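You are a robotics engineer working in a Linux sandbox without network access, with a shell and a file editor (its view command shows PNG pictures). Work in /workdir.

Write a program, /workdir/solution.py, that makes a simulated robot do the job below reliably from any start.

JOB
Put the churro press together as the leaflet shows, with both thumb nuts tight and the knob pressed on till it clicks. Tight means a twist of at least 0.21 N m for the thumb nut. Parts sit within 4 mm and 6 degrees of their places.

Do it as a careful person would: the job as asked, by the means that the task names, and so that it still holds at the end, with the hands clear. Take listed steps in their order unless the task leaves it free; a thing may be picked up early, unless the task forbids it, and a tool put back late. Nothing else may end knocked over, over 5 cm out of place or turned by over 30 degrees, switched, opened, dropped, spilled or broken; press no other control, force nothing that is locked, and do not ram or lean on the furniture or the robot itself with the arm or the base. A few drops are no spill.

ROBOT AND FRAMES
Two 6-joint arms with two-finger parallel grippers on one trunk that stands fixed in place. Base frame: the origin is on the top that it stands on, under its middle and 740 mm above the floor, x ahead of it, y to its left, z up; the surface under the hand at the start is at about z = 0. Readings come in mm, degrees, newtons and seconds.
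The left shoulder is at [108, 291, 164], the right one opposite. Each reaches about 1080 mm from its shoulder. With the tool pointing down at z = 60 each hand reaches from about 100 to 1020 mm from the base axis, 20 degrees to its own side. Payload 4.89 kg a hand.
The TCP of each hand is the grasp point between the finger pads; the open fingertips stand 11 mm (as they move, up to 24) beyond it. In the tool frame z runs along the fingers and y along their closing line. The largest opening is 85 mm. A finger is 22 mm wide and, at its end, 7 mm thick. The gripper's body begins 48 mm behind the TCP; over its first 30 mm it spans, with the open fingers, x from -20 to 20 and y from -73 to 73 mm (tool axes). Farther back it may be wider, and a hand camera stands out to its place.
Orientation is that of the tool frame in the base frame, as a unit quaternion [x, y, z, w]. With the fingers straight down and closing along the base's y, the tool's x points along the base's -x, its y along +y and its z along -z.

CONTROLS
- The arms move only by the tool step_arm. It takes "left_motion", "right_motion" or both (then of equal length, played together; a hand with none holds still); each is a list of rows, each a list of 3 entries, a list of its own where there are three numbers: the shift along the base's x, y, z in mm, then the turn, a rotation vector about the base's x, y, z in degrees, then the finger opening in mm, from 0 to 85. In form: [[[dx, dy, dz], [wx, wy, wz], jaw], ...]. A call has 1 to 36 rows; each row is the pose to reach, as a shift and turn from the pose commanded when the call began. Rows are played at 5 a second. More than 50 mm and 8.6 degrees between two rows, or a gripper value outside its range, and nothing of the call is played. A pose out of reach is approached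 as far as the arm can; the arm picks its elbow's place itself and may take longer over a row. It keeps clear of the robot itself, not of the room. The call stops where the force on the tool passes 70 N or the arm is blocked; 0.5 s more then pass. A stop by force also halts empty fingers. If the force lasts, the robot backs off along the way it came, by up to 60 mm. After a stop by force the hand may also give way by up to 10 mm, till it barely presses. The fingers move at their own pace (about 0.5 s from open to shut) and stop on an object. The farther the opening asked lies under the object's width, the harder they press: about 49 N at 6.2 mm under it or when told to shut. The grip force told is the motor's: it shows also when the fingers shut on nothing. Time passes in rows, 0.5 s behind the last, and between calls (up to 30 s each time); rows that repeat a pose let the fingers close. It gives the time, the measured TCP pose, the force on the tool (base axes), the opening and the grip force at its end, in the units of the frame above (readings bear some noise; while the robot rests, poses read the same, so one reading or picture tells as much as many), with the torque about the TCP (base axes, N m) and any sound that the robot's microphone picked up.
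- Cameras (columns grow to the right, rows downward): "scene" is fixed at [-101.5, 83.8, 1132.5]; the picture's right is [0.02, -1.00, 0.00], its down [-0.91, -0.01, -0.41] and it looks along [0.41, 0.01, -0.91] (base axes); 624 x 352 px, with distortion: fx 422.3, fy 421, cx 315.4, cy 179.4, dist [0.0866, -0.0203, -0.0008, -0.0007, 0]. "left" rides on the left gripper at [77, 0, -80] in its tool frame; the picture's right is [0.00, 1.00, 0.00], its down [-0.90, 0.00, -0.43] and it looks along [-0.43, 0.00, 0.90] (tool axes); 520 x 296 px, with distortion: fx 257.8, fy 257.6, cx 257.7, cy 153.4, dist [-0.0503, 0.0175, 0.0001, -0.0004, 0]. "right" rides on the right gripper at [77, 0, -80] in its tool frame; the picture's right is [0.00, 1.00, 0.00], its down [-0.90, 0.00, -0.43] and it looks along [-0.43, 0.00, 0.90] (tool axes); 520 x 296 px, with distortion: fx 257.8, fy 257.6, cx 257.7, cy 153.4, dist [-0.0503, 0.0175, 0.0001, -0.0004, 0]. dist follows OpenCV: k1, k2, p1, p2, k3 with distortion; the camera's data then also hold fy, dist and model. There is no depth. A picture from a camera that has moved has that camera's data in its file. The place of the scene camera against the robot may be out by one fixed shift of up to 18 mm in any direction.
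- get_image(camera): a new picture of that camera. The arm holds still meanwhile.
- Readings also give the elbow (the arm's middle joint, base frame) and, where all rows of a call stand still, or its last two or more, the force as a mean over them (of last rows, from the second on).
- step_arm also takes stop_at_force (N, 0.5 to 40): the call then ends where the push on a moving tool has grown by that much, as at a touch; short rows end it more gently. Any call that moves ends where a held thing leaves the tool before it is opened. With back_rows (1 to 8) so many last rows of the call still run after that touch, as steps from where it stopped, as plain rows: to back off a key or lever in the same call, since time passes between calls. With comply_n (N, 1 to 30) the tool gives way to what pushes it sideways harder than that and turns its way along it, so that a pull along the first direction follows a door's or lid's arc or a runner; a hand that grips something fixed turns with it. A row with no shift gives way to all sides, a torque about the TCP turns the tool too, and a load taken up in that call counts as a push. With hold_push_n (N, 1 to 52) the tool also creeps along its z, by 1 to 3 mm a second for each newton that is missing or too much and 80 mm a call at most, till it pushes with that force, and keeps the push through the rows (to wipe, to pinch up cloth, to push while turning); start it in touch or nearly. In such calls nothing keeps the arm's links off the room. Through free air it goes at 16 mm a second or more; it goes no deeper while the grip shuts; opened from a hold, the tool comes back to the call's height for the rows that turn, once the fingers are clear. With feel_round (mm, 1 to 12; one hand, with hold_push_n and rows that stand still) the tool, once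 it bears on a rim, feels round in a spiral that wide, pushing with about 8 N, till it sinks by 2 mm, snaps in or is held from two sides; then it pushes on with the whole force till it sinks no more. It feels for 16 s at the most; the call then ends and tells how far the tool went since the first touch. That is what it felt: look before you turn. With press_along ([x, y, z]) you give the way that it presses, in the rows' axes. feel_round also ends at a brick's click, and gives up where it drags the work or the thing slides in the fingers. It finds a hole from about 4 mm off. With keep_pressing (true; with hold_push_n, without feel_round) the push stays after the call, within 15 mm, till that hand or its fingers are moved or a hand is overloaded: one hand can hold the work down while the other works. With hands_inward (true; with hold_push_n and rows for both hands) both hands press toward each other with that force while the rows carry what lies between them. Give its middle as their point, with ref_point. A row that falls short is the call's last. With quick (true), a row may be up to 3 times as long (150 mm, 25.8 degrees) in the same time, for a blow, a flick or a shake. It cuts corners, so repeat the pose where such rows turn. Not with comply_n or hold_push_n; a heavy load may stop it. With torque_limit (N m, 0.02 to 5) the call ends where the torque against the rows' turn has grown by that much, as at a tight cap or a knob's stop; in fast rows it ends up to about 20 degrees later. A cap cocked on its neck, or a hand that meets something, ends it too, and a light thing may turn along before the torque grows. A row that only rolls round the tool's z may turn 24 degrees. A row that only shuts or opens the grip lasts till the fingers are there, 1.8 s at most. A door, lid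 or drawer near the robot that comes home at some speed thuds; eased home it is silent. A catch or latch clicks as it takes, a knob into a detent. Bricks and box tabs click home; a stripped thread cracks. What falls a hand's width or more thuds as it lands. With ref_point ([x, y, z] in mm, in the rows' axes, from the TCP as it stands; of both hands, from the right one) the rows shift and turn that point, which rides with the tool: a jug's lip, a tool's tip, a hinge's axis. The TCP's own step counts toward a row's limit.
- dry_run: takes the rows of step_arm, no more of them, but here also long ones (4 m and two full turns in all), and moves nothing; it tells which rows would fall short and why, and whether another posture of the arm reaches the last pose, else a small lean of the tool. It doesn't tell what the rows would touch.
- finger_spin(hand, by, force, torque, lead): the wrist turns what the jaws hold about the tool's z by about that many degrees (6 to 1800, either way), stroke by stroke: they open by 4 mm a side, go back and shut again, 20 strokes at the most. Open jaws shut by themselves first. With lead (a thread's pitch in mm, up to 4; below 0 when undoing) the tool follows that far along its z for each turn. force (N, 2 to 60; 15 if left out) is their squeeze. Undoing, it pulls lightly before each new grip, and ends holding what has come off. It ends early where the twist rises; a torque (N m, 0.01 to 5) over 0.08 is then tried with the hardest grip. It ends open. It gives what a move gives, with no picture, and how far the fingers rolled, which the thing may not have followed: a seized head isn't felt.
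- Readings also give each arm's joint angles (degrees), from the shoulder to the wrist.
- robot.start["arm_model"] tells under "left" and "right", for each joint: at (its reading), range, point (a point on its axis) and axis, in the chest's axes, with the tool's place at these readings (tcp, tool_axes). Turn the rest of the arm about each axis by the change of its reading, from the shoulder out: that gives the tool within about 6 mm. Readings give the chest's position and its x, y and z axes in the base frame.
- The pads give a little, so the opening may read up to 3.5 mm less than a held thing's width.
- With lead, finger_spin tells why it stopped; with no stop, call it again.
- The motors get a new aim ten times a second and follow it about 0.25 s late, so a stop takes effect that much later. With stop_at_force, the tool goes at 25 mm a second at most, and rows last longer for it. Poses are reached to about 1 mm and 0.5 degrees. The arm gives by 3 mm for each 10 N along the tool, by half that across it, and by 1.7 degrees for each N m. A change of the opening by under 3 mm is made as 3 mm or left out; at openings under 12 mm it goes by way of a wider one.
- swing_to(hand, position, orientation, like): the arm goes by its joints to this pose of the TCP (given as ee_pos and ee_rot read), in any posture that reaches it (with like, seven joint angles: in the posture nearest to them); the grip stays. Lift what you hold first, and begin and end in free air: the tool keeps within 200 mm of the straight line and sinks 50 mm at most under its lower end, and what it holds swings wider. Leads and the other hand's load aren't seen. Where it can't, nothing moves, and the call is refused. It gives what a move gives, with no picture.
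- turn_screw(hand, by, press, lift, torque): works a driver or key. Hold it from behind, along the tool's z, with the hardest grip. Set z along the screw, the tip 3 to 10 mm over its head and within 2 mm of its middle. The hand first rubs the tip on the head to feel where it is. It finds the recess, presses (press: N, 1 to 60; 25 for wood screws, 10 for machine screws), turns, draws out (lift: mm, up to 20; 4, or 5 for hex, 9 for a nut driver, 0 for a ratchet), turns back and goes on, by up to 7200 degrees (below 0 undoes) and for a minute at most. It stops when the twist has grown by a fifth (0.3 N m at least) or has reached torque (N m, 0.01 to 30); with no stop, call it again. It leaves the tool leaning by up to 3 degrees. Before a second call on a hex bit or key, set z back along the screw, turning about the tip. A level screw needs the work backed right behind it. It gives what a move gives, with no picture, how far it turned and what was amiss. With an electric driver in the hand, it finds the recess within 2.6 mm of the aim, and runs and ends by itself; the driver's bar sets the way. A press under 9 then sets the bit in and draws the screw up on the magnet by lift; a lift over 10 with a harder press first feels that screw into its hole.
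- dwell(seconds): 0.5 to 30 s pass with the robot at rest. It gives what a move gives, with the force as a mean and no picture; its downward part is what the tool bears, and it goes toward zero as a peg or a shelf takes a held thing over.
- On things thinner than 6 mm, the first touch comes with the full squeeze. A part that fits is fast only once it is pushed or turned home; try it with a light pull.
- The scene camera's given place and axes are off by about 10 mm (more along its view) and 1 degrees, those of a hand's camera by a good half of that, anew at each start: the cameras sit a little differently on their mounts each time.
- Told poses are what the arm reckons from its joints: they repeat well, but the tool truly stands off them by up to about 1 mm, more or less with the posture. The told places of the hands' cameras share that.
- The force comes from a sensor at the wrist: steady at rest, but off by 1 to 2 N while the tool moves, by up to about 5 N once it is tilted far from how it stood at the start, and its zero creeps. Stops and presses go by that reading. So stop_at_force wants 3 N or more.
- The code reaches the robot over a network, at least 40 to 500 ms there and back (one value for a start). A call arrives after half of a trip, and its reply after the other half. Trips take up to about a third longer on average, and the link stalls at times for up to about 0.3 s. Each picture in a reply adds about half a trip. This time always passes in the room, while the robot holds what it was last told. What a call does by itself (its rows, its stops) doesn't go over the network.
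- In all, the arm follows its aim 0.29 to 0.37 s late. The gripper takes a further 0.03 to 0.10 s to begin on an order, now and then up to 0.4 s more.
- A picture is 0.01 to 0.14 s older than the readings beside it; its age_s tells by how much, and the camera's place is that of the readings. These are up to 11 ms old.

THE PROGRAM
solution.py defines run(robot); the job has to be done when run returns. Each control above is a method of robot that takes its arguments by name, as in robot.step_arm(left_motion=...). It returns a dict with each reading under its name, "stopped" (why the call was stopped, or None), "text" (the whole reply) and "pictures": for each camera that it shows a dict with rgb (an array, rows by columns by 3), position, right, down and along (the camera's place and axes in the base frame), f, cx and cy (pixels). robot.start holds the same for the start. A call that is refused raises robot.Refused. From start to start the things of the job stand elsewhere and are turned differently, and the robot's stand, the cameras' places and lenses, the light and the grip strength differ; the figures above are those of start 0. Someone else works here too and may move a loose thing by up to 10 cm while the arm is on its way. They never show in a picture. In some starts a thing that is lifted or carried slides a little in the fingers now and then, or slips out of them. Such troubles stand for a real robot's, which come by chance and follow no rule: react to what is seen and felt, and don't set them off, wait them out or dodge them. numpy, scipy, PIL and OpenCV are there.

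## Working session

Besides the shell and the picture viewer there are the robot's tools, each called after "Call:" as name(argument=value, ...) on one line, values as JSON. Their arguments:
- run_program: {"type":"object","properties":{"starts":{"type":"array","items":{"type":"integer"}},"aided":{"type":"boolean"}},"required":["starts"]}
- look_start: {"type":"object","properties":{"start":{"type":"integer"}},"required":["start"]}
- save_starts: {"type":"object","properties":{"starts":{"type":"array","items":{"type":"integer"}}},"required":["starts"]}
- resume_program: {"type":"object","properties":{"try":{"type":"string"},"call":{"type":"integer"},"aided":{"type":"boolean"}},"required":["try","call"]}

Start 0 reads:
t: 0.0
left_ee_pos: [603.6, 480.4, 357.2]
left_ee_rot: [0.0, 1.0, 0.0, 0.0]
left_contact_force: [0.0, 0.0, 0.0]
left_wrist_torque: [0.0, 0.0, 0.0]
left_grip_width: 85.2
left_grip_force: 0.0
left_joint angles: [-20.6, 5.2, 0.0, 83.1, 88.2, 90.0, -20.6]
left_elbow: [97.9, 426.9, 587.0]
right_ee_pos: [382.6, -69.7, 418.8]
right_ee_rot: [0.001, 1.0, -0.001, 0.0]
right_contact_force: [0.0, 0.0, 0.0]
right_wrist_torque: [0.0, 0.0, 0.0]
right_grip_width: 85.2
right_grip_force: 0.0
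right_joint angles: [31.1, -3.8, 0.0, 83.1, 79.3, 90.1, 31.1]
right_elbow: [32.0, -427.9, 588.1]
chest position: [0.2, -0.1, 164.1]
chest axes: [[1.0, -0.0002, 0.0], [0.0002, 1.0, 0.0], [0.0, 0.0, 1.0]]
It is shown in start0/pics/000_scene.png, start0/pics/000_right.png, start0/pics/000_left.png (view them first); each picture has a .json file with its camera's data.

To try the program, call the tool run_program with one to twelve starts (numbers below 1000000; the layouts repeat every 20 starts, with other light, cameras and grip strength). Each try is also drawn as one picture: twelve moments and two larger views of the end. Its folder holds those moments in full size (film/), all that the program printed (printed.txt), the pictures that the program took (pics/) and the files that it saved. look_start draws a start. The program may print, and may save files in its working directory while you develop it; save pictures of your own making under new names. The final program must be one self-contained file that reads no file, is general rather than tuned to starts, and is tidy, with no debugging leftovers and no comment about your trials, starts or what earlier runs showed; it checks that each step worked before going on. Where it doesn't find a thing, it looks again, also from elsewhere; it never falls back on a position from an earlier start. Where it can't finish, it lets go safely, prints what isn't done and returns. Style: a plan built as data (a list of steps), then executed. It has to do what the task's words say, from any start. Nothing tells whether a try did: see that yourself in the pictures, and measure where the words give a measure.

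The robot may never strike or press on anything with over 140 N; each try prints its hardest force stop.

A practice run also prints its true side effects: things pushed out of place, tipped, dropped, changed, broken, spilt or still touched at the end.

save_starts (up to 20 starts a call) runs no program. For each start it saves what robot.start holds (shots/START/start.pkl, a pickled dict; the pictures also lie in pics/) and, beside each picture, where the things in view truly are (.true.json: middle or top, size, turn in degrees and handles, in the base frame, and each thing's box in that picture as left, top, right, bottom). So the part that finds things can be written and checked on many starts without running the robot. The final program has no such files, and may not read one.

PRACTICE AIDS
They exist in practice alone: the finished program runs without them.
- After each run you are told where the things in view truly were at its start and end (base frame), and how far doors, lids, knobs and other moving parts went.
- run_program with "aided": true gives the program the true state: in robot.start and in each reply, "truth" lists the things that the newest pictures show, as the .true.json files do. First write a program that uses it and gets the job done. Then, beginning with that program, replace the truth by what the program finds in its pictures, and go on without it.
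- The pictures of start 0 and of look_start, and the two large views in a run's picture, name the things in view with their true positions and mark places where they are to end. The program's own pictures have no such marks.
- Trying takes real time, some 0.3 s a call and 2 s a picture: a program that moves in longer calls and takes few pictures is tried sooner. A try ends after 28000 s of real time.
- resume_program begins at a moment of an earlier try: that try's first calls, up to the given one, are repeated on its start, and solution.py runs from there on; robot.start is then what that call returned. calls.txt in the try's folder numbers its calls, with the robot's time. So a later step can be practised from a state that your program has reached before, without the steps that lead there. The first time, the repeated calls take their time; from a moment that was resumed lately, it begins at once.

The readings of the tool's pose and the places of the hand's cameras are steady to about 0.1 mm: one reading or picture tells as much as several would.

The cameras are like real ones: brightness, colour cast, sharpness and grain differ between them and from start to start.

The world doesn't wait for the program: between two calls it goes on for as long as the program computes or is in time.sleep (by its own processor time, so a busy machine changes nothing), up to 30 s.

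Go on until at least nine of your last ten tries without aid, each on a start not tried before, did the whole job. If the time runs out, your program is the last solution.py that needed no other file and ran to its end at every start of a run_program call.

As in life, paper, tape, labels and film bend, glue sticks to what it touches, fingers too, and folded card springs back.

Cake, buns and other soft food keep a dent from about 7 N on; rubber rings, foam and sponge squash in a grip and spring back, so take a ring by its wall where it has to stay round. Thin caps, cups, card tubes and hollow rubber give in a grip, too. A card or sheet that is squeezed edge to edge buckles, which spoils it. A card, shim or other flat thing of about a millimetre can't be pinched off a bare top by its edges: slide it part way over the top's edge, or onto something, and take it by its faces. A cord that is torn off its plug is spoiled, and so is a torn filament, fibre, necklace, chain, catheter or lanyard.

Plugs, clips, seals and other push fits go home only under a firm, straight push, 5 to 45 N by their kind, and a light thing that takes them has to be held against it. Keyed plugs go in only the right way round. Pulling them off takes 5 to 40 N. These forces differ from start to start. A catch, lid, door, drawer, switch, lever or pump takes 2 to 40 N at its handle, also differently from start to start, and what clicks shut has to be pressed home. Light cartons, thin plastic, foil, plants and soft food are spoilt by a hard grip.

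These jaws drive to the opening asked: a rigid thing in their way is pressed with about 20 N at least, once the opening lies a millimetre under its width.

```bash
cd /workdir; ls -laR . | head -50; cat start0/pics/*.json; nproc; free -g; python3 -V; pip list 2>/dev/null
```

```text
.:
total 16
drwxr-xr-x  4 agent agent 4096 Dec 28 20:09 .
drwxr-xr-x 22 root  root  4096 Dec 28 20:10 ..
drwxr-xr-x  2 agent agent 4096 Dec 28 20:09 pics
drwxr-xr-x  3 agent agent 4096 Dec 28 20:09 start0

./pics:
total 8
drwxr-xr-x 2 agent agent 4096 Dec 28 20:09 .
drwxr-xr-x 4 agent agent 4096 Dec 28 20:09 ..

./start0:
total 12
drwxr-xr-x 3 agent agent 4096 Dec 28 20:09 .
drwxr-xr-x 4 agent agent 4096 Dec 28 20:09 ..
drwxr-xr-x 2 agent agent 4096 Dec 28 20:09 pics

./start0/pics:
total 740
drwxr-xr-x 2 agent agent   4096 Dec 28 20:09 .
drwxr-xr-x 3 agent agent   4096 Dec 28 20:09 ..
-rw-r--r-- 1 agent agent    270 Jan  1  1970 000_left.json
-rw-r--r-- 1 agent agent 207781 Jan  1  1970 000_left.png
-rw-r--r-- 1 agent agent    272 Jan  1  1970 000_right.json
-rw-r--r-- 1 agent agent 214074 Jan  1  1970 000_right.png
-rw-r--r-- 1 agent agent    276 Jan  1  1970 000_scene.json
-rw-r--r-- 1 agent agent 309506 Jan  1  1970 000_scene.png
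{"position": [526.5, 480.6, 436.6], "right": [0.0009, 1.0, 0.0001], "down": [0.9033, -0.0009, 0.429], "along": [0.429, -0.0004, -0.9033], "f": 257.8, "cx": 257.7, "cy": 153.4, "fy": 257.6, "dist": [-0.0503, 0.0175, 0.0001, -0.0004, 0], "model": "radial", "age_s": 0.039}{"position": [305.9, -69.7, 496.6], "right": [0.0014, 1.0, -0.0015], "down": [0.9028, -0.0006, 0.4299], "along": [0.4299, -0.002, -0.9028], "f": 257.8, "cx": 257.7, "cy": 153.4, "fy": 257.6, "dist": [-0.0503, 0.0175, 0.0001, -0.0004, 0], "model": "radial", "age_s": 0.026}{"position": [-101.5, 83.8, 1132.5], "right": [0.0159, -0.9999, 0.0], "down": [-0.9126, -0.0145, -0.4085], "along": [0.4085, 0.0065, -0.9127], "f": 422.3, "cx": 315.4, "cy": 179.4, "fy": 421.0, "dist": [0.0866, -0.0203, -0.0008, -0.0007, 0], "model": "radial", "age_s": 0.081}2
               total        used        free      shared  buff/cache   available
Mem:               3           0           3           0           0           3
Swap:              0           0           0
Python 3.13.15
```

View /workdir/start0/pics/000_scene.png

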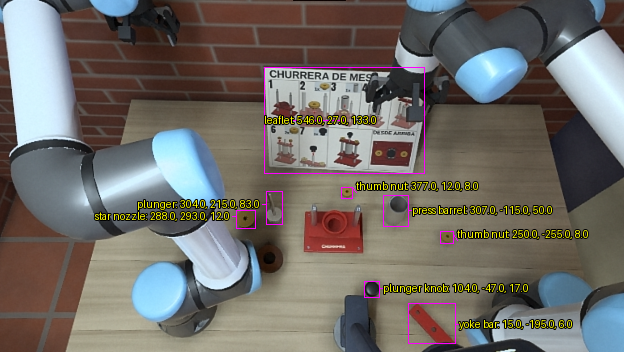

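View /workdir/start0/pics/000_right.png

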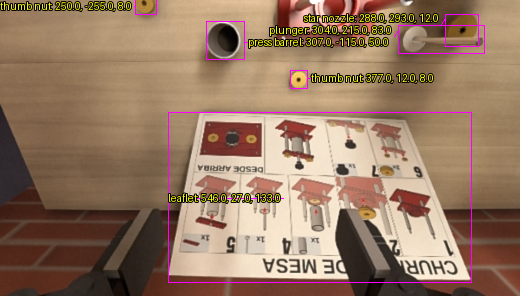

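View /workdir/start0/pics/000_left.png

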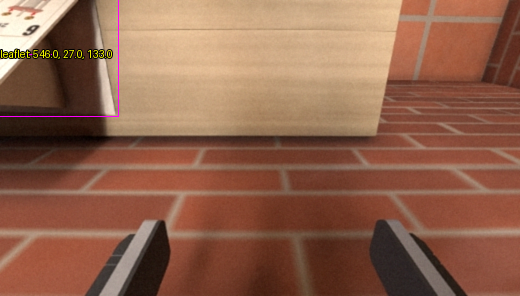

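Call:
save_starts(starts=[0,1,2,3,4,5,6,7,8,9,10,11,12,13,14,15,16,17,18,19])

```text
shots/0: start.pkl, pics/000_scene.true.json, pics/000_right.true.json, pics/000_left.true.json
shots/1: start.pkl, pics/000_scene.true.json, pics/000_right.true.json, pics/000_left.true.json
shots/2: start.pkl, pics/000_scene.true.json, pics/000_right.true.json, pics/000_left.true.json
shots/3: start.pkl, pics/000_scene.true.json, pics/000_right.true.json, pics/000_left.true.json
shots/4: start.pkl, pics/000_scene.true.json, pics/000_right.true.json, pics/000_left.true.json
shots/5: start.pkl, pics/000_scene.true.json, pics/000_right.true.json, pics/000_left.true.json
shots/6: start.pkl, pics/000_scene.true.json, pics/000_right.true.json, pics/000_left.true.json
shots/7: start.pkl, pics/000_scene.true.json, pics/000_right.true.json, pics/000_left.true.json
shots/8: start.pkl, pics/000_scene.true.json, pics/000_right.true.json, pics/000_left.true.json
shots/9: start.pkl, pics/000_scene.true.json, pics/000_right.true.json, pics/000_left.true.json
shots/10: start.pkl, pics/000_scene.true.json, pics/000_right.true.json, pics/000_left.true.json
shots/11: start.pkl, pics/000_scene.true.json, pics/000_right.true.json, pics/000_left.true.json
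shots/12: start.pkl, pics/000_scene.true.json, pics/000_right.true.json, pics/000_left.true.json
shots/13: start.pkl, pics/000_scene.true.json, pics/000_right.true.json, pics/000_left.true.json
shots/14: start.pkl, pics/000_scene.true.json, pics/000_right.true.json, pics/000_left.true.json
shots/15: start.pkl, pics/000_scene.true.json, pics/000_right.true.json, pics/000_left.true.json
shots/16: start.pkl, pics/000_scene.true.json, pics/000_right.true.json, pics/000_left.true.json
shots/17: start.pkl, pics/000_scene.true.json, pics/000_right.true.json, pics/000_left.true.json
shots/18: start.pkl, pics/000_scene.true.json, pics/000_right.true.json, pics/000_left.true.json
shots/19: start.pkl, pics/000_scene.true.json, pics/000_right.true.json, pics/000_left.true.json
```

```bash
cd /workdir; python3 -c "
import numpy, scipy, cv2, PIL
print(numpy.__version__, scipy.__version__, cv2.__version__, PIL.__version__)
"; python3 -c "import matplotlib; print(matplotlib.__version__)"; python3 -c "import torch"; python3 -c "import sklearn"; which gcc g++
```

```text
2.3.5 1.16.1 4.12.0 12.3.0Traceback (most recent call last):
  File "<string>", line 1, in <module>
    import matplotlib; print(matplotlib.__version__)
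    ^^^^^^^^^^^^^^^^^
ModuleNotFoundError: No module named 'matplotlib'
Traceback (most recent call last):
  File "<string>", line 1, in <module>
    import torch
ModuleNotFoundError: No module named 'torch'
Traceback (most recent call last):
  File "<string>", line 1, in <module>
    import sklearn
ModuleNotFoundError: No module named 'sklearn'
which: no gcc in (/usr/local/sbin:/usr/local/bin:/usr/sbin:/usr/bin:/sbin:/bin)
which: no g++ in (/usr/local/sbin:/usr/local/bin:/usr/sbin:/usr/bin:/sbin:/bin)
```

```bash
cd /workdir; ls -R shots/0; cat shots/0/pics/*.true.json; python3 -c "
import pickle
d=pickle.load(open('shots/0/start.pkl','rb'))
for k,v in d.items():
    if k!='pictures': print(k, v)
print({k:{kk:(vv if kk!='rgb' else vv.shape) for kk,vv in v.items()} for k,v in d['pictures'].items()})
"
mkdir -p work; python3 -c "
import cv2, numpy as np
for j in range(4):
    ims=[cv2.imread(f'shots/{i}/pics/000_scene.png') for i in range(j*6,min(20,j*6+6))]
    while len(ims)<6: ims.append(ims[0]*0)
    print([i.shape for i in ims])
    cv2.imwrite(f'work/m{j}.png', np.vstack([np.hstack(ims[k:k+2]) for k in (0,2,4)]))
"
```

```text
shots/0:
pics
start.pkl

shots/0/pics:
000_left.json
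000_left.png
000_left.true.json
000_right.json
000_right.png
000_right.true.json
000_scene.json
000_scene.png
000_scene.true.json
{"time_s": 0.0, "things": [{"name": "star nozzle", "centre": [288.0, 293.0, 12.0], "size": [50.0, 50.0, 23.0], "yaw": 153.0, "tilt": 0, "foot_top_z": [0.0, 23.0]}, {"name": "press barrel", "centre": [307.0, -115.0, 50.0], "size": [51.0, 51.0, 100.0], "yaw": 32.0, "tilt": 0, "foot_top_z": [0.0, 100.0]}, {"name": "plunger", "centre": [304.0, 215.0, 83.0], "size": [43.0, 43.0, 165.0], "yaw": -88.0, "tilt": 0, "foot_top_z": [0.0, 165.0]}, {"name": "yoke bar", "centre": [15.0, -195.0, 6.0], "size": [136.0, 32.0, 12.0], "yaw": -138.0, "tilt": 0, "foot_top_z": [0.0, 12.0]}, {"name": "thumb nut", "centre": [250.0, -255.0, 8.0], "size": [30.0, 30.0, 15.0], "yaw": 95.0, "tilt": 0, "foot_top_z": [0.0, 15.0]}, {"name": "thumb nut", "centre": [377.0, 12.0, 8.0], "size": [30.0, 30.0, 15.0], "yaw": -134.0, "tilt": 0, "foot_top_z": [0.0, 15.0]}, {"name": "plunger knob", "centre": [104.0, -47.0, 17.0], "size": [38.0, 38.0, 34.0], "yaw": 132.0, "tilt": 0, "foot_top_z": [0.0, 34.0]}, {"name": "leaflet", "centre": [546.0, 27.0, 133.0], "size": [420.0, 193.0, 265.0], "yaw": -92.0, "tilt": 0, "foot_top_z": [0.0, 265.0], "box": [-15, -2, 118, 116]}]}{"time_s": 0.0, "things": [{"name": "star nozzle", "centre": [288.0, 293.0, 12.0], "size": [50.0, 50.0, 23.0], "yaw": 153.0, "tilt": 0, "foot_top_z": [0.0, 23.0], "box": [445, 14, 478, 46]}, {"name": "press barrel", "centre": [307.0, -115.0, 50.0], "size": [51.0, 51.0, 100.0], "yaw": 32.0, "tilt": 0, "foot_top_z": [0.0, 100.0], "box": [206, 21, 244, 59]}, {"name": "plunger", "centre": [304.0, 215.0, 83.0], "size": [43.0, 43.0, 165.0], "yaw": -88.0, "tilt": 0, "foot_top_z": [0.0, 165.0], "box": [398, 25, 484, 53]}, {"name":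 "yoke bar", "centre": [15.0, -195.0, 6.0], "size": [136.0, 32.0, 12.0], "yaw": -138.0, "tilt": 0, "foot_top_z": [0.0, 12.0]}, {"name": "thumb nut", "centre": [250.0, -255.0, 8.0], "size": [30.0, 30.0, 15.0], "yaw": 95.0, "tilt": 0, "foot_top_z": [0.0, 15.0], "box": [135, -3, 156, 14]}, {"name": "thumb nut", "centre": [377.0, 12.0, 8.0], "size": [30.0, 30.0, 15.0], "yaw": -134.0, "tilt": 0, "foot_top_z": [0.0, 15.0], "box": [290, 70, 307, 88]}, {"name": "plunger knob", "centre": [104.0, -47.0, 17.0], "size": [38.0, 38.0, 34.0], "yaw": 132.0, "tilt": 0, "foot_top_z": [0.0, 34.0]}, {"name": "leaflet", "centre": [546.0, 27.0, 133.0], "size": [420.0, 193.0, 265.0], "yaw": -92.0, "tilt": 0, "foot_top_z": [0.0, 265.0], "box": [168, 112, 471, 282]}]}{"time_s": 0.0, "things": [{"name": "star nozzle", "centre": [288.0, 293.0, 12.0], "size": [50.0, 50.0, 23.0], "yaw": 153.0, "tilt": 0, "foot_top_z": [0.0, 23.0], "box": [236, 210, 255, 228]}, {"name": "press barrel", "centre": [307.0, -115.0, 50.0], "size": [51.0, 51.0, 100.0], "yaw": 32.0, "tilt": 0, "foot_top_z": [0.0, 100.0], "box": [383, 195, 408, 226]}, {"name": "plunger", "centre": [304.0, 215.0, 83.0], "size": [43.0, 43.0, 165.0], "yaw": -88.0, "tilt": 0, "foot_top_z": [0.0, 165.0], "box": [266, 191, 282, 224]}, {"name": "yoke bar", "centre": [15.0, -195.0, 6.0], "size": [136.0, 32.0, 12.0], "yaw": -138.0, "tilt": 0, "foot_top_z": [0.0, 12.0], "box": [408, 303, 455, 343]}, {"name": "thumb nut", "centre": [250.0, -255.0, 8.0], "size": [30.0, 30.0, 15.0], "yaw": 95.0, "tilt": 0, "foot_top_z": [0.0, 15.0], "box": [440, 231, 453, 243]}, {"name": "thumb nut", "centre": [377.0, 12.0, 8.0], "size": [30.0, 30.0, 15.0], "yaw": -134.0, "tilt": 0, "foot_top_z": [0.0, 15.0], "box": [341, 187, 352, 198]}, {"name": "plunger knob", "centre":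 [104.0, -47.0, 17.0], "size": [38.0, 38.0, 34.0], "yaw": 132.0, "tilt": 0, "foot_top_z": [0.0, 34.0], "box": [364, 281, 379, 297]}, {"name": "leaflet", "centre": [546.0, 27.0, 133.0], "size": [420.0, 193.0, 265.0], "yaw": -92.0, "tilt": 0, "foot_top_z": [0.0, 265.0], "box": [264, 67, 424, 173]}]}stopped None
text t: 0.0
left_ee_pos: [603.6, 480.4, 357.2]
left_ee_rot: [0.0, 1.0, 0.0, 0.0]
left_contact_force: [0.0, 0.0, 0.0]
left_wrist_torque: [0.0, 0.0, 0.0]
left_grip_width: 85.2
left_grip_force: 0.0
left_joint angles: [-20.6, 5.2, 0.0, 83.1, 88.2, 90.0, -20.6]
left_elbow: [97.9, 426.9, 587.0]
right_ee_pos: [382.6, -69.7, 418.8]
right_ee_rot: [0.001, 1.0, -0.001, 0.0]
right_contact_force: [0.0, 0.0, 0.0]
right_wrist_torque: [0.0, 0.0, 0.0]
right_grip_width: 85.2
right_grip_force: 0.0
right_joint angles: [31.1, -3.8, 0.0, 83.1, 79.3, 90.1, 31.1]
right_elbow: [32.0, -427.9, 588.1]
chest position: [0.2, -0.1, 164.1]
chest axes: [[1.0, -0.0002, 0.0], [0.0002, 1.0, 0.0], [0.0, 0.0, 1.0]]
t 0.0
left_ee_pos [603.6, 480.4, 357.2]
left_ee_rot [0.0, 1.0, 0.0, 0.0]
left_contact_force [0.0, 0.0, 0.0]
left_wrist_torque [0.0, 0.0, 0.0]
left_grip_width 85.2
left_grip_force 0.0
left_joint angles [-20.6, 5.2, 0.0, 83.1, 88.2, 90.0, -20.6]
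left_elbow [97.9, 426.9, 587.0]
right_ee_pos [382.6, -69.7, 418.8]
right_ee_rot [0.001, 1.0, -0.001, 0.0]
right_contact_force [0.0, 0.0, 0.0]
right_wrist_torque [0.0, 0.0, 0.0]
right_grip_width 85.2
right_grip_force 0.0
right_joint angles [31.1, -3.8, 0.0, 83.1, 79.3, 90.1, 31.1]
right_elbow [32.0, -427.9, 588.1]
chest position [0.2, -0.1, 164.1]
chest axes [[1.0, -0.0002, 0.0], [0.0002, 1.0, 0.0], [0.0, 0.0, 1.0]]
arm_model {'left': {'at': [-20.56, 5.16, 0.0, 83.09, 88.23, 89.99, -20.57], 'range': [[-170.0, 170.0], [-95.0, 112.0], [0.0, 0.0], [2.0, 164.0], [-66.0, 273.0], [-170.0, 170.0], [-175.0, 175.0]], 'point': [[60.0, 420.0, 0.0], [108.5, 290.8, 0.0], [108.5, 290.8, 0.0], [98.3, 426.9, 423.3], [465.2, 564.5, 435.2], [509.7, 445.5, 435.2], [603.3, 480.6, 335.2]], 'axis': [[0.0, 0.0, -1.0], [-0.3511, 0.9363, 0.0], [0.0, 0.0, 0.0], [-0.3511, 0.9363, 0.0], [0.3511, -0.9363, 0.0], [0.9363, 0.3511, -0.0004], [0.0003, 0.0002, 1.0]], 'slides': [False, False, False, False, False, False, False], 'tcp': [603.3, 480.6, 193.1], 'tool_axes': [[-1.0, 0.0002, 0.0003], [0.0002, 1.0, -0.0002], [-0.0003, -0.0002, -1.0]]}, 'right': {'at': [31.07, -3.78, 0.0, 83.09, 79.29, 90.11, 31.11], 'range': [[-170.0, 170.0], [-95.0, 112.0], [0.0, 0.0], [2.0, 164.0], [-66.0, 273.0], [-170.0, 170.0], [-175.0, 175.0]], 'point': [[60.0, -420.0, 0.0], [-11.2, -301.8, 0.0], [-11.2, -301.8, 0.0], [32.4, -428.5, 424.1], [362.3, -229.7, 496.8], [296.8, -120.9, 496.8], [382.5, -69.5, 396.8]], 'axis': [[0.0, 0.0, 1.0], [-0.516, 0.8566, 0.0], [0.0, 0.0, 0.0], [-0.516, 0.8566, 0.0], [0.516, -0.8566, 0.0], [-0.8566, -0.516, 0.0004], [0.0006, -0.0019, -1.0]], 'slides': [False, False, False, False, False, False, False], 'tcp': [382.6, -69.7, 254.7], 'tool_axes': [[-1.0, 0.0007, -0.0006], [0.0007, 1.0, -0.0019],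 [0.0006, -0.0019, -1.0]]}}
{'scene': {'position': array([-101.5,   83.8, 1132.5]), 'right': array([ 0.0159, -0.9999,  0.    ]), 'down': array([-0.9126, -0.0145, -0.4085]), 'along': array([ 0.4085,  0.0065, -0.9127]), 'f': 422.3, 'cx': 315.4, 'cy': 179.4, 'fy': 421.0, 'dist': array([ 0.0866, -0.0203, -0.0008, -0.0007,  0.    ]), 'model': 'radial', 'age_s': 0.081, 'rgb': (352, 624, 3)}, 'right': {'position': array([305.9, -69.7, 496.6]), 'right': array([ 0.0014,  1.    , -0.0015]), 'down': array([ 9.028e-01, -6.000e-04,  4.299e-01]), 'along': array([ 0.4299, -0.002 , -0.9028]), 'f': 257.8, 'cx': 257.7, 'cy': 153.4, 'fy': 257.6, 'dist': array([-0.0503,  0.0175,  0.0001, -0.0004,  0.    ]), 'model': 'radial', 'age_s': 0.026, 'rgb': (296, 520, 3)}, 'left': {'position': array([526.5, 480.6, 436.6]), 'right': array([9.e-04, 1.e+00, 1.e-04]), 'down': array([ 9.033e-01, -9.000e-04,  4.290e-01]), 'along': array([ 4.290e-01, -4.000e-04, -9.033e-01]), 'f': 257.8, 'cx': 257.7, 'cy': 153.4, 'fy': 257.6, 'dist': array([-0.0503,  0.0175,  0.0001, -0.0004,  0.    ]), 'model': 'radial', 'age_s': 0.039, 'rgb': (296, 520, 3)}}
[(352, 624, 3), (352, 624, 3), (352, 624, 3), (352, 624, 3), (352, 624, 3), (352, 624, 3)]
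[(352, 624, 3), (352, 624, 3), (352, 624, 3), (352, 624, 3), (352, 624, 3), (352, 624, 3)]
[(352, 624, 3), (352, 624, 3), (352, 624, 3), (352, 624, 3), (352, 624, 3), (352, 624, 3)]
[(352, 624, 3), (352, 624, 3), (352, 624, 3), (352, 624, 3), (352, 624, 3), (352, 624, 3)]
```

View /workdir/work/m0.png

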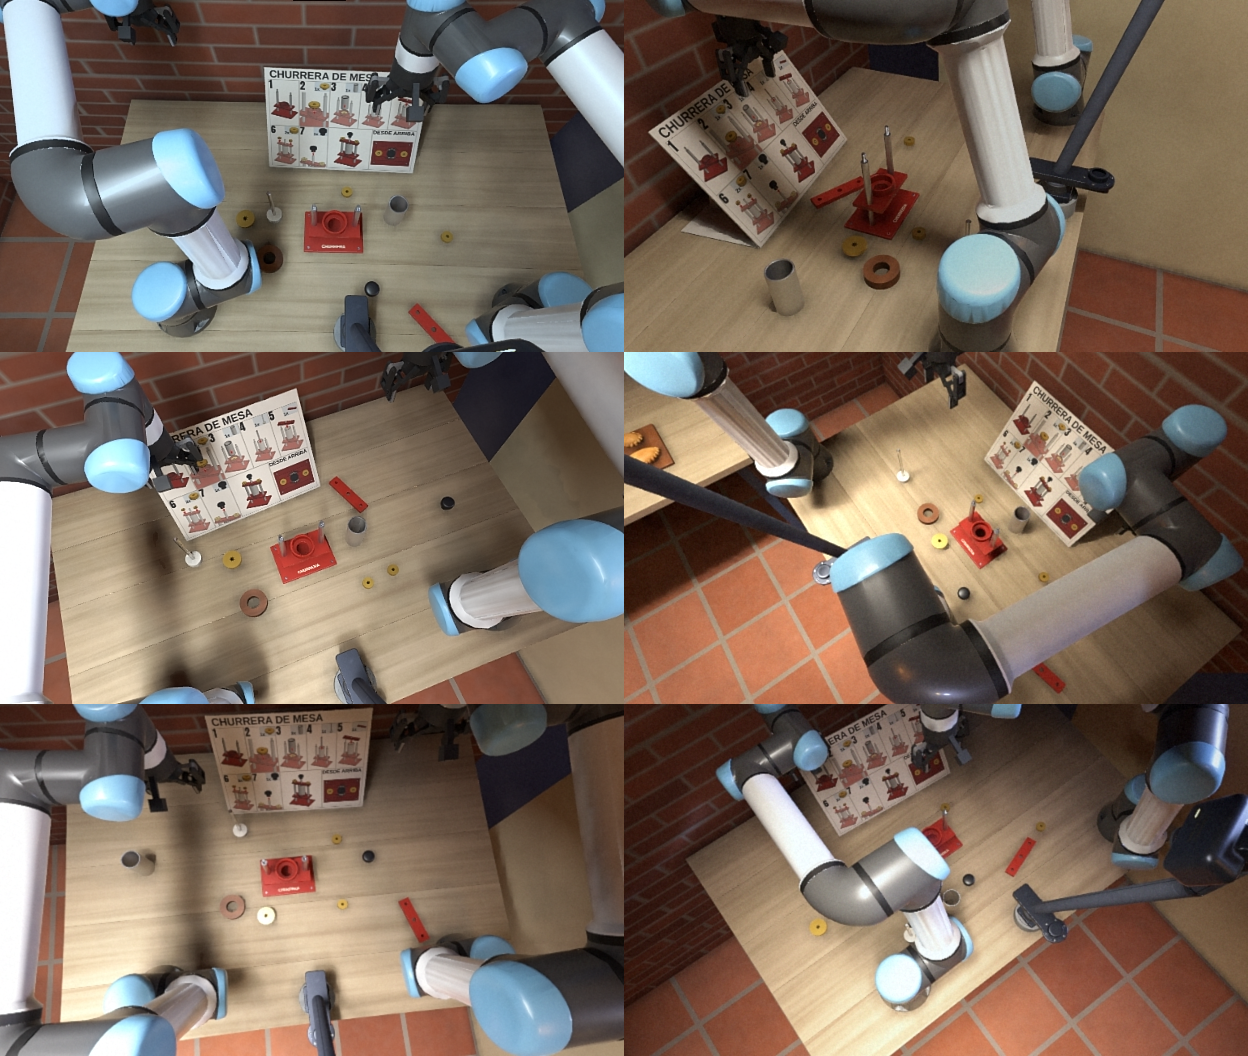

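View /workdir/work/m1.png

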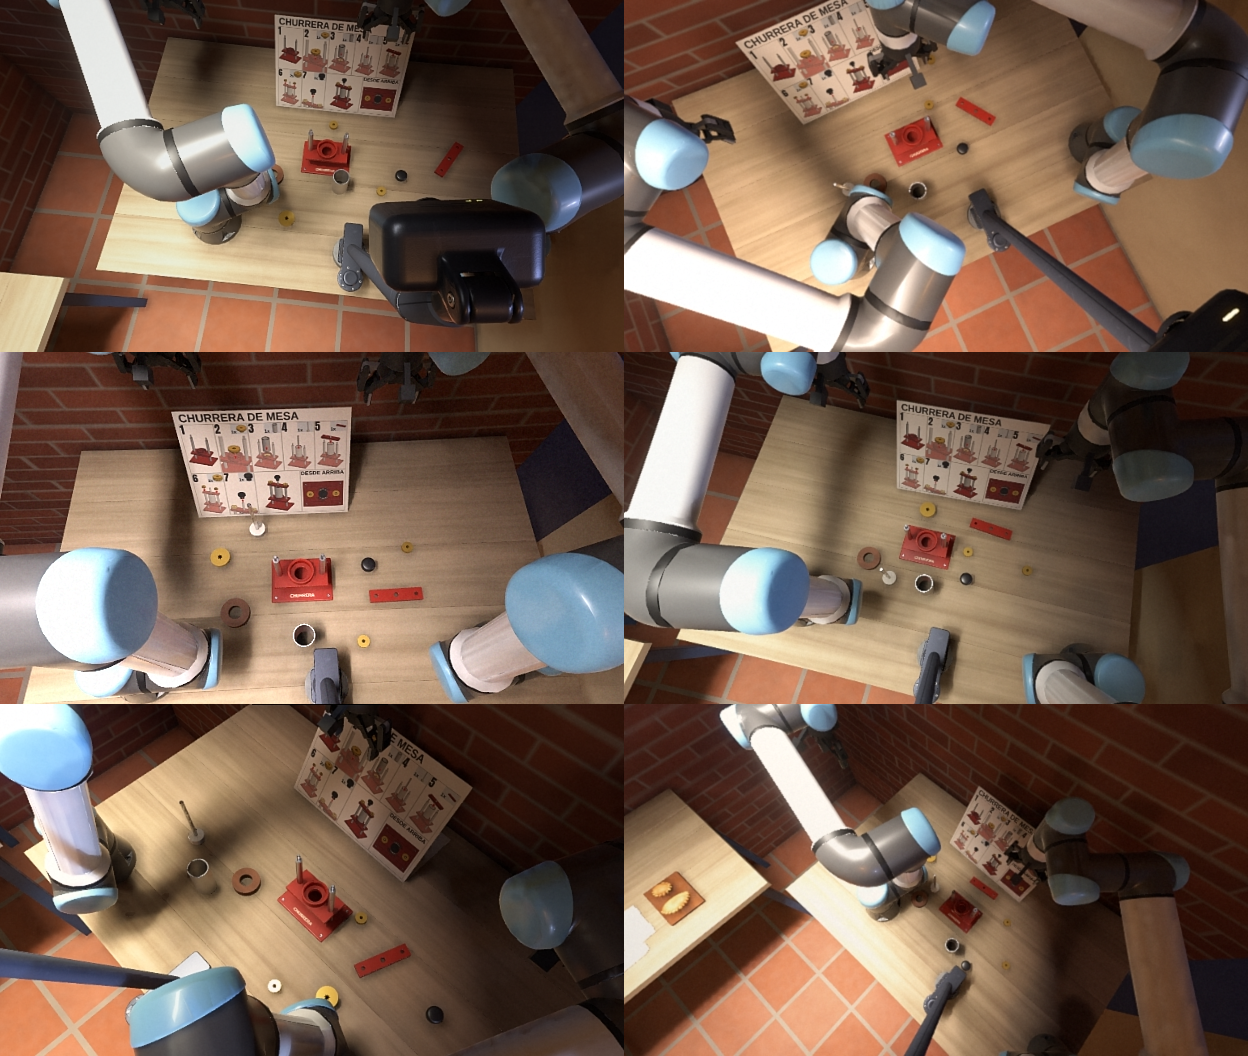

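View /workdir/work/m2.png

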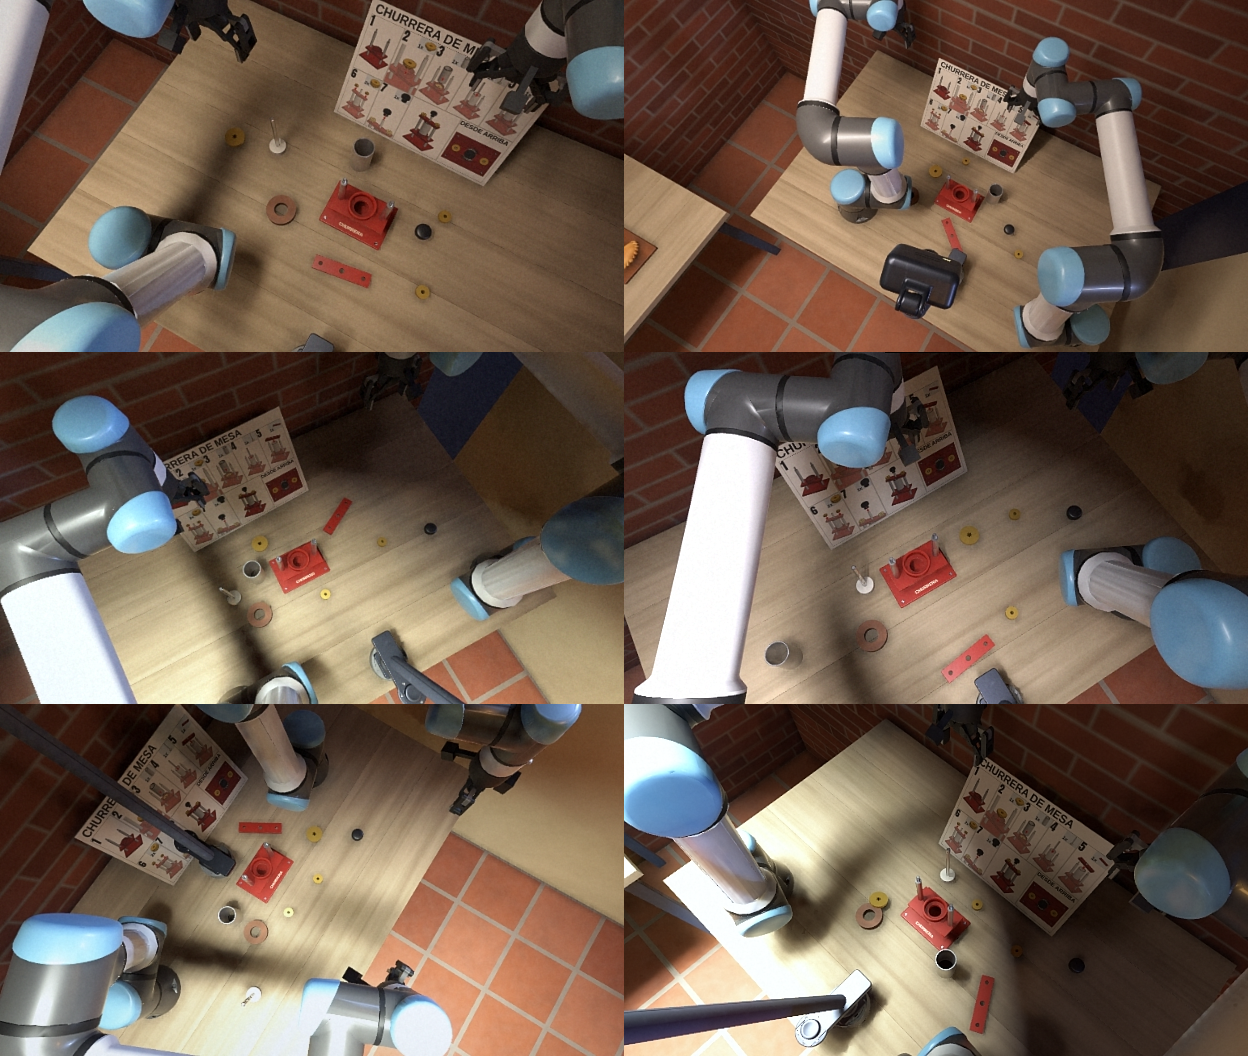

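```bash
cd /workdir; python3 -c "
import json,pickle
for i in range(20):
    d=pickle.load(open(f'shots/{i}/start.pkl','rb'))
    th={}
    for c in ('scene','left','right'):
        for t in json.load(open(f'shots/{i}/pics/000_{c}.true.json'))['things']:
            th[(t['name'],tuple(t['centre']))]=t
    print(i,'L',d['left_ee_pos'],'R',d['right_ee_pos'],d['left_ee_rot'],d['right_ee_rot'], d['pictures']['scene']['position'], d['chest position'])
    print('   ','; '.join(f\"{t['name'].split()[-1]} {[int(x) for x in t['centre']]} {[int(x) for x in t['size']]} {int(t['yaw'])}\" for t in th.values()))
"
```

```text
0 L [603.6, 480.4, 357.2] R [382.6, -69.7, 418.8] [0.0, 1.0, 0.0, 0.0] [0.001, 1.0, -0.001, 0.0] [-101.5   83.8 1132.5] [0.2, -0.1, 164.1]
    nozzle [288, 293, 12] [50, 50, 23] 153; barrel [307, -115, 50] [51, 51, 100] 32; plunger [304, 215, 83] [43, 43, 165] -88; bar [15, -195, 6] [136, 32, 12] -138; nut [250, -255, 8] [30, 30, 15] 95; nut [377, 12, 8] [30, 30, 15] -134; knob [104, -47, 17] [38, 38, 34] 132; leaflet [546, 27, 133] [420, 193, 265] -92
1 L [634.8, 135.3, 272.0] R [653.6, -282.2, 272.3] [0.0, 1.0, 0.0, 0.0] [0.0, 1.0, 0.0, 0.0] [-42.7 858.2 734.3] [0.0, -0.0, 164.1]
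    nozzle [359, 283, 12] [50, 50, 23] -67; barrel [409, 440, 50] [51, 51, 100] 29; plunger [118, 278, 83] [43, 43, 165] -24; bar [484, 130, 6] [136, 32, 12] -121; nut [252, 197, 8] [30, 30, 15] -141; nut [412, -120, 8] [30, 30, 15] -131; leaflet [659, 141, 133] [420, 193, 265] -86
2 L [515.0, 222.7, 334.3] R [524.0, -323.4, 355.6] [0.0, 1.0, 0.0, 0.001] [0.0, 1.0, 0.0, 0.0] [   8.9   84.5 1042. ] [0.0, 0.2, 164.2]
    nozzle [415, 188, 12] [50, 50, 23] -24; barrel [357, -154, 50] [51, 51, 100] 103; plunger [458, 287, 83] [43, 43, 165] -166; bar [493, -193, 6] [136, 32, 12] 22; nut [221, -136, 8] [30, 30, 15] -76; nut [230, -215, 8] [30, 30, 15] 111; knob [354, -445, 17] [38, 38, 34] -144; leaflet [630, 90, 133] [420, 193, 265] -86; ring [280, 170, 10] [72, 72, 20] -90
3 L [378.8, 85.6, 434.3] R [514.7, -345.0, 341.2] [-0.001, 1.0, 0.0, 0.001] [-0.001, 1.0, 0.0, 0.001] [  26.1 -416.4 1054.6] [0.0, 0.0, 164.0]
    nozzle [252, -84, 12] [50, 50, 23] 25; barrel [490, -182, 50] [51, 51, 100] -97; plunger [293, 187, 83] [43, 43, 165] -92; bar [261, -552, 6] [136, 32, 12] 101; nut [452, -34, 8] [30, 30, 15] 100; nut [445, -363, 8] [30, 30, 15] -93; knob [213, -264, 17] [38, 38, 34] 24; leaflet [668, -124, 133] [420, 193, 265] -89; ring [280, 20, 10] [72, 72, 20] -90
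4 L [495.7, 263.0, 345.7] R [501.0, -251.8, 435.9] [0.0, 1.0, 0.0, 0.0] [0.0, 1.0, 0.0, 0.0] [ 100.7   22.3 1102.8] [0.1, -0.0, 163.9]
    nozzle [243, 123, 12] [50, 50, 23] -93; barrel [426, 467, 50] [51, 51, 100] 60; plunger [515, 181, 83] [43, 43, 165] -139; bar [187, -311, 6] [136, 32, 12] -161; nut [254, -105, 8] [30, 30, 15] -11; nut [459, -112, 8] [30, 30, 15] -125; knob [390, -200, 17] [38, 38, 34] -119; ring [280, 220, 10] [72, 72, 20] -90; leaflet [664, 0, 133] [420, 193, 265] -92
5 L [653.5, 281.5, 271.7] R [387.0, 35.7, 425.5] [0.0, 1.0, 0.0, 0.0] [0.0, 1.0, 0.0, 0.0] [-105.3  378.6 1397.5] [-0.1, 0.1, 164.2]
    nozzle [351, 528, 12] [50, 50, 23] -1; barrel [167, 170, 50] [51, 51, 100] 152; plunger [166, 322, 83] [43, 43, 165] -5; bar [162, -97, 6] [136, 32, 12] -70; nut [202, -210, 8] [30, 30, 15] 32; nut [438, -10, 8] [30, 30, 15] -60; knob [196, 82, 17] [38, 38, 34] 13; leaflet [643, 100, 133] [420, 193, 265] -95
6 L [486.9, 506.9, 376.2] R [474.7, -14.4, 406.0] [0.0, 1.0, 0.0, 0.0] [0.0, 1.0, 0.0, 0.0] [-169.9   96.7 1145.3] [0.1, 0.1, 164.0]
    nozzle [87, 204, 12] [50, 50, 23] -145; barrel [215, 48, 50] [51, 51, 100] 3; bar [352, -308, 6] [136, 32, 12] -31; nut [438, 87, 8] [30, 30, 15] -154; nut [213, -89, 8] [30, 30, 15] 90; knob [269, -148, 17] [38, 38, 34] -6; leaflet [590, 87, 133] [420, 193, 265] -90
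7 L [361.6, 483.9, 433.9] R [384.0, 61.0, 375.1] [0.0, 1.0, -0.001, 0.0] [0.001, 1.0, 0.001, 0.001] [  50.   164.3 1129.2] [-0.0, 0.0, 164.0]
    barrel [148, 154, 50] [51, 51, 100] -107; plunger [251, 350, 83] [43, 43, 165] 148; bar [315, -125, 6] [136, 32, 12] 34; nut [398, 6, 8] [30, 30, 15] 69; nut [534, -64, 8] [30, 30, 15] -7; knob [218, -30, 17] [38, 38, 34] -27; leaflet [610, 195, 133] [420, 193, 265] -87; ring [230, 270, 10] [72, 72, 20] -90
8 L [573.0, 291.9, 390.8] R [538.9, -153.4, 365.2] [-0.001, 1.0, 0.0, 0.0] [-0.001, 1.0, 0.0, 0.0] [ -16.6   33.2 1010.2] [0.1, -0.1, 164.1]
    nozzle [328, 264, 12] [50, 50, 23] -127; barrel [104, 47, 50] [51, 51, 100] 149; plunger [408, 168, 83] [43, 43, 165] 90; bar [208, -193, 6] [136, 32, 12] -89; nut [337, -240, 8] [30, 30, 15] 82; nut [95, -97, 8] [30, 30, 15] -113; knob [288, -127, 17] [38, 38, 34] 57; leaflet [550, 123, 133] [420, 193, 265] -90
9 L [548.8, 357.7, 351.4] R [440.6, -178.3, 436.5] [0.0, 1.0, 0.0, 0.0] [0.0, 1.0, 0.0, 0.001] [  72.9  -22.6 1070.6] [-0.1, 0.1, 164.1]
    nozzle [429, 129, 12] [50, 50, 23] -154; barrel [183, 75, 50] [51, 51, 100] 63; plunger [185, 190, 83] [43, 43, 165] -93; bar [416, -86, 6] [136, 32, 12] -97; nut [307, -221, 8] [30, 30, 15] 129; nut [322, -30, 8] [30, 30, 15] -14; knob [235, -42, 17] [38, 38, 34] 171; leaflet [589, 44, 133] [420, 193, 265] -87
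10 L [559.8, 40.2, 363.9] R [444.3, -445.0, 403.5] [0.0, 1.0, 0.0, 0.0] [0.001, 1.0, 0.0, 0.0] [  55.4 -354.6 1048.8] [-0.1, -0.1, 164.2]
    nozzle [216, -234, 12] [50, 50, 23] 79; barrel [202, 187, 50] [51, 51, 100] 177; plunger [275, 316, 83] [43, 43, 165] 176; bar [375, -264, 6] [136, 32, 12] -21; nut [150, -130, 8] [30, 30, 15] -97; nut [416, -156, 8] [30, 30, 15] -140; knob [359, -427, 17] [38, 38, 34] -115; leaflet [668, 43, 133] [420, 193, 265] -91
11 L [292.6, 767.4, 407.7] R [383.9, 58.4, 396.9] [0.0, 1.0, -0.001, 0.0] [0.0, 1.0, 0.001, 0.0] [  15.3   46.7 1102.5] [0.1, 0.0, 164.1]
    nozzle [360, 419, 12] [50, 50, 23] -106; barrel [117, 83, 50] [51, 51, 100] -60; plunger [267, 305, 83] [43, 43, 165] 49; bar [411, 141, 6] [136, 32, 12] 93; nut [210, -126, 8] [30, 30, 15] -158; nut [353, -28, 8] [30, 30, 15] -138; knob [102, -7, 17] [38, 38, 34] -78; leaflet [567, 191, 133] [420, 193, 265] -93
12 L [411.8, 381.3, 390.7] R [555.2, -78.1, 372.6] [0.0, 1.0, 0.0, 0.0] [0.0, 1.0, 0.0, 0.0] [ 83.4  21.3 984.7] [-0.1, 0.0, 164.0]
    nozzle [391, 417, 12] [50, 50, 23] 95; barrel [484, 107, 50] [51, 51, 100] -154; plunger [423, 310, 83] [43, 43, 165] 29; bar [219, 26, 6] [136, 32, 12] -82; nut [449, -135, 8] [30, 30, 15] 21; nut [263, -155, 8] [30, 30, 15] 59; knob [387, -102, 17] [38, 38, 34] -104; leaflet [670, 17, 133] [420, 193, 265] -92; ring [280, 220, 10] [72, 72, 20] -90
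13 L [541.8, 516.0, 356.3] R [474.1, 19.5, 390.9] [-0.001, 1.0, 0.0, 0.0] [0.0, 1.0, 0.0, 0.0] [-177.4  -34.3 1396.1] [0.1, -0.0, 163.9]
    nozzle [312, 233, 12] [50, 50, 23] -72; barrel [329, -7, 50] [51, 51, 100] -62; bar [124, 56, 6] [136, 32, 12] -130; nut [183, -182, 8] [30, 30, 15] 162; nut [411, 152, 8] [30, 30, 15] -179; knob [245, -113, 17] [38, 38, 34] 42; leaflet [555, 178, 133] [420, 193, 265] -90
14 L [479.3, 291.1, 407.2] R [561.1, -255.4, 357.7] [0.0, 1.0, 0.0, -0.001] [0.0, 1.0, 0.0, 0.0] [  99.4  160.7 1050. ] [-0.0, -0.0, 164.0]
    nozzle [479, 180, 12] [50, 50, 23] 93; barrel [392, 230, 50] [51, 51, 100] -15; plunger [362, 318, 83] [43, 43, 165] 89; bar [453, -88, 6] [136, 32, 12] 120; nut [308, -169, 8] [30, 30, 15] -178; nut [243, 70, 8] [30, 30, 15] -139; knob [273, -322, 17] [38, 38, 34] 87; leaflet [663, 170, 133] [420, 193, 265] -86; ring [280, 270, 10] [72, 72, 20] -90
15 L [473.6, -33.0, 388.0] R [407.1, -440.6, 346.3] [0.0, 1.0, 0.0, 0.001] [0.001, 1.0, 0.0, 0.0] [  52.9  109.3 1069.9] [-0.2, -0.1, 164.0]
    nozzle [374, -159, 12] [50, 50, 23] -22; barrel [334, 351, 50] [51, 51, 100] -87; plunger [396, 128, 83] [43, 43, 165] 45; bar [121, 2, 6] [136, 32, 12] -83; nut [365, -295, 8] [30, 30, 15] -3; nut [156, -142, 8] [30, 30, 15] 100; knob [287, -422, 17] [38, 38, 34] -109; leaflet [628, -47, 133] [420, 193, 265] -88
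16 L [494.7, 418.2, 334.2] R [558.4, -57.1, 338.6] [-0.002, 1.0, -0.001, -0.001] [0.0, 1.0, 0.0, 0.0] [ 363.   -32.4 1093.2] [-0.0, 0.0, 164.1]
    nozzle [207, 237, 12] [50, 50, 23] -65; barrel [137, -116, 50] [51, 51, 100] -91; plunger [317, -275, 83] [43, 43, 165] -31; bar [47, 166, 6] [136, 32, 12] 31; nut [272, -16, 8] [30, 30, 15] -105; nut [293, 122, 8] [30, 30, 15] -65; knob [325, 306, 17] [38, 38, 34] -147
17 L [544.3, 135.9, 362.6] R [466.4, -313.0, 432.9] [0.0, 1.0, 0.0, 0.0] [0.0, 1.0, 0.0, 0.0] [  62.8 -264.  1004.3] [-0.0, 0.0, 164.0]
    nozzle [239, 149, 14] [50, 50, 23] -7; barrel [230, -111, 50] [51, 51, 100] 33; plunger [429, 63, 83] [43, 43, 165] 96; bar [227, -237, 6] [136, 32, 12] 27; nut [389, -218, 8] [30, 30, 15] 35; nut [418, -58, 8] [30, 30, 15] -170; knob [458, -351, 17] [38, 38, 34] -29; leaflet [584, -54, 133] [420, 193, 265] -91
18 L [523.0, 379.5, 421.3] R [653.5, -281.9, 271.7] [0.0, 1.0, 0.0, 0.0] [0.0, 1.0, 0.0, 0.0] [105.1 851.9 411. ] [-0.0, 0.1, 164.0]
    nozzle [399, 154, 12] [50, 50, 23] -117; barrel [196, 106, 50] [51, 51, 100] -24; plunger [329, 281, 83] [43, 43, 165] -66; bar [193, -308, 6] [136, 32, 12] 6; knob [229, -189, 17] [38, 38, 34] 35; leaflet [580, -60, 133] [420, 193, 265] -98
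19 L [531.4, 181.5, 393.8] R [581.0, -223.0, 352.5] [-0.001, 1.0, 0.0, 0.0] [0.001, 1.0, 0.0, 0.0] [ -87.2  -57.3 1019.4] [-0.1, 0.2, 164.0]
    nozzle [374, 115, 12] [50, 50, 23] 51; barrel [87, 115, 50] [51, 51, 100] 2; plunger [303, 339, 83] [43, 43, 165] -150; bar [388, -35, 6] [136, 32, 12] 75; nut [320, -214, 8] [30, 30, 15] -111; nut [173, -167, 8] [30, 30, 15] 88; knob [163, -242, 17] [38, 38, 34] -55; leaflet [549, -40, 133] [420, 193, 265] -90
```

Call:
look_start(start=16)

```text
t: 0.0
left_ee_pos: [494.7, 418.2, 334.2]
left_ee_rot: [-0.002, 1.0, -0.001, -0.001]
left_contact_force: [0.0, 0.0, 0.0]
left_wrist_torque: [0.0, 0.0, 0.0]
left_grip_width: 85.2
left_grip_force: 0.1
left_joint angles: [-17.7, -10.6, 0.0, 101.4, 90.7, 90.0, -17.6]
left_elbow: [-11.9, 388.9, 581.9]
right_ee_pos: [558.4, -57.1, 338.6]
right_ee_rot: [0.0, 1.0, 0.0, 0.0]
right_contact_force: [0.0, 0.0, 0.0]
right_wrist_torque: [0.0, 0.0, 0.0]
right_grip_width: 85.2
right_grip_force: 0.0
right_joint angles: [23.5, 14.9, 0.0, 74.2, 89.1, 90.0, 23.5]
right_elbow: [157.9, -370.2, 575.1]
chest position: [-0.0, 0.0, 164.1]
chest axes: [[1.0, 0.0, 0.0], [0.0, 1.0, 0.0], [0.0, 0.0, 1.0]]
pictures: runs/002_start16/pics/000_scene.png, runs/002_start16/pics/000_right.png, runs/002_start16/pics/000_left.png
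```

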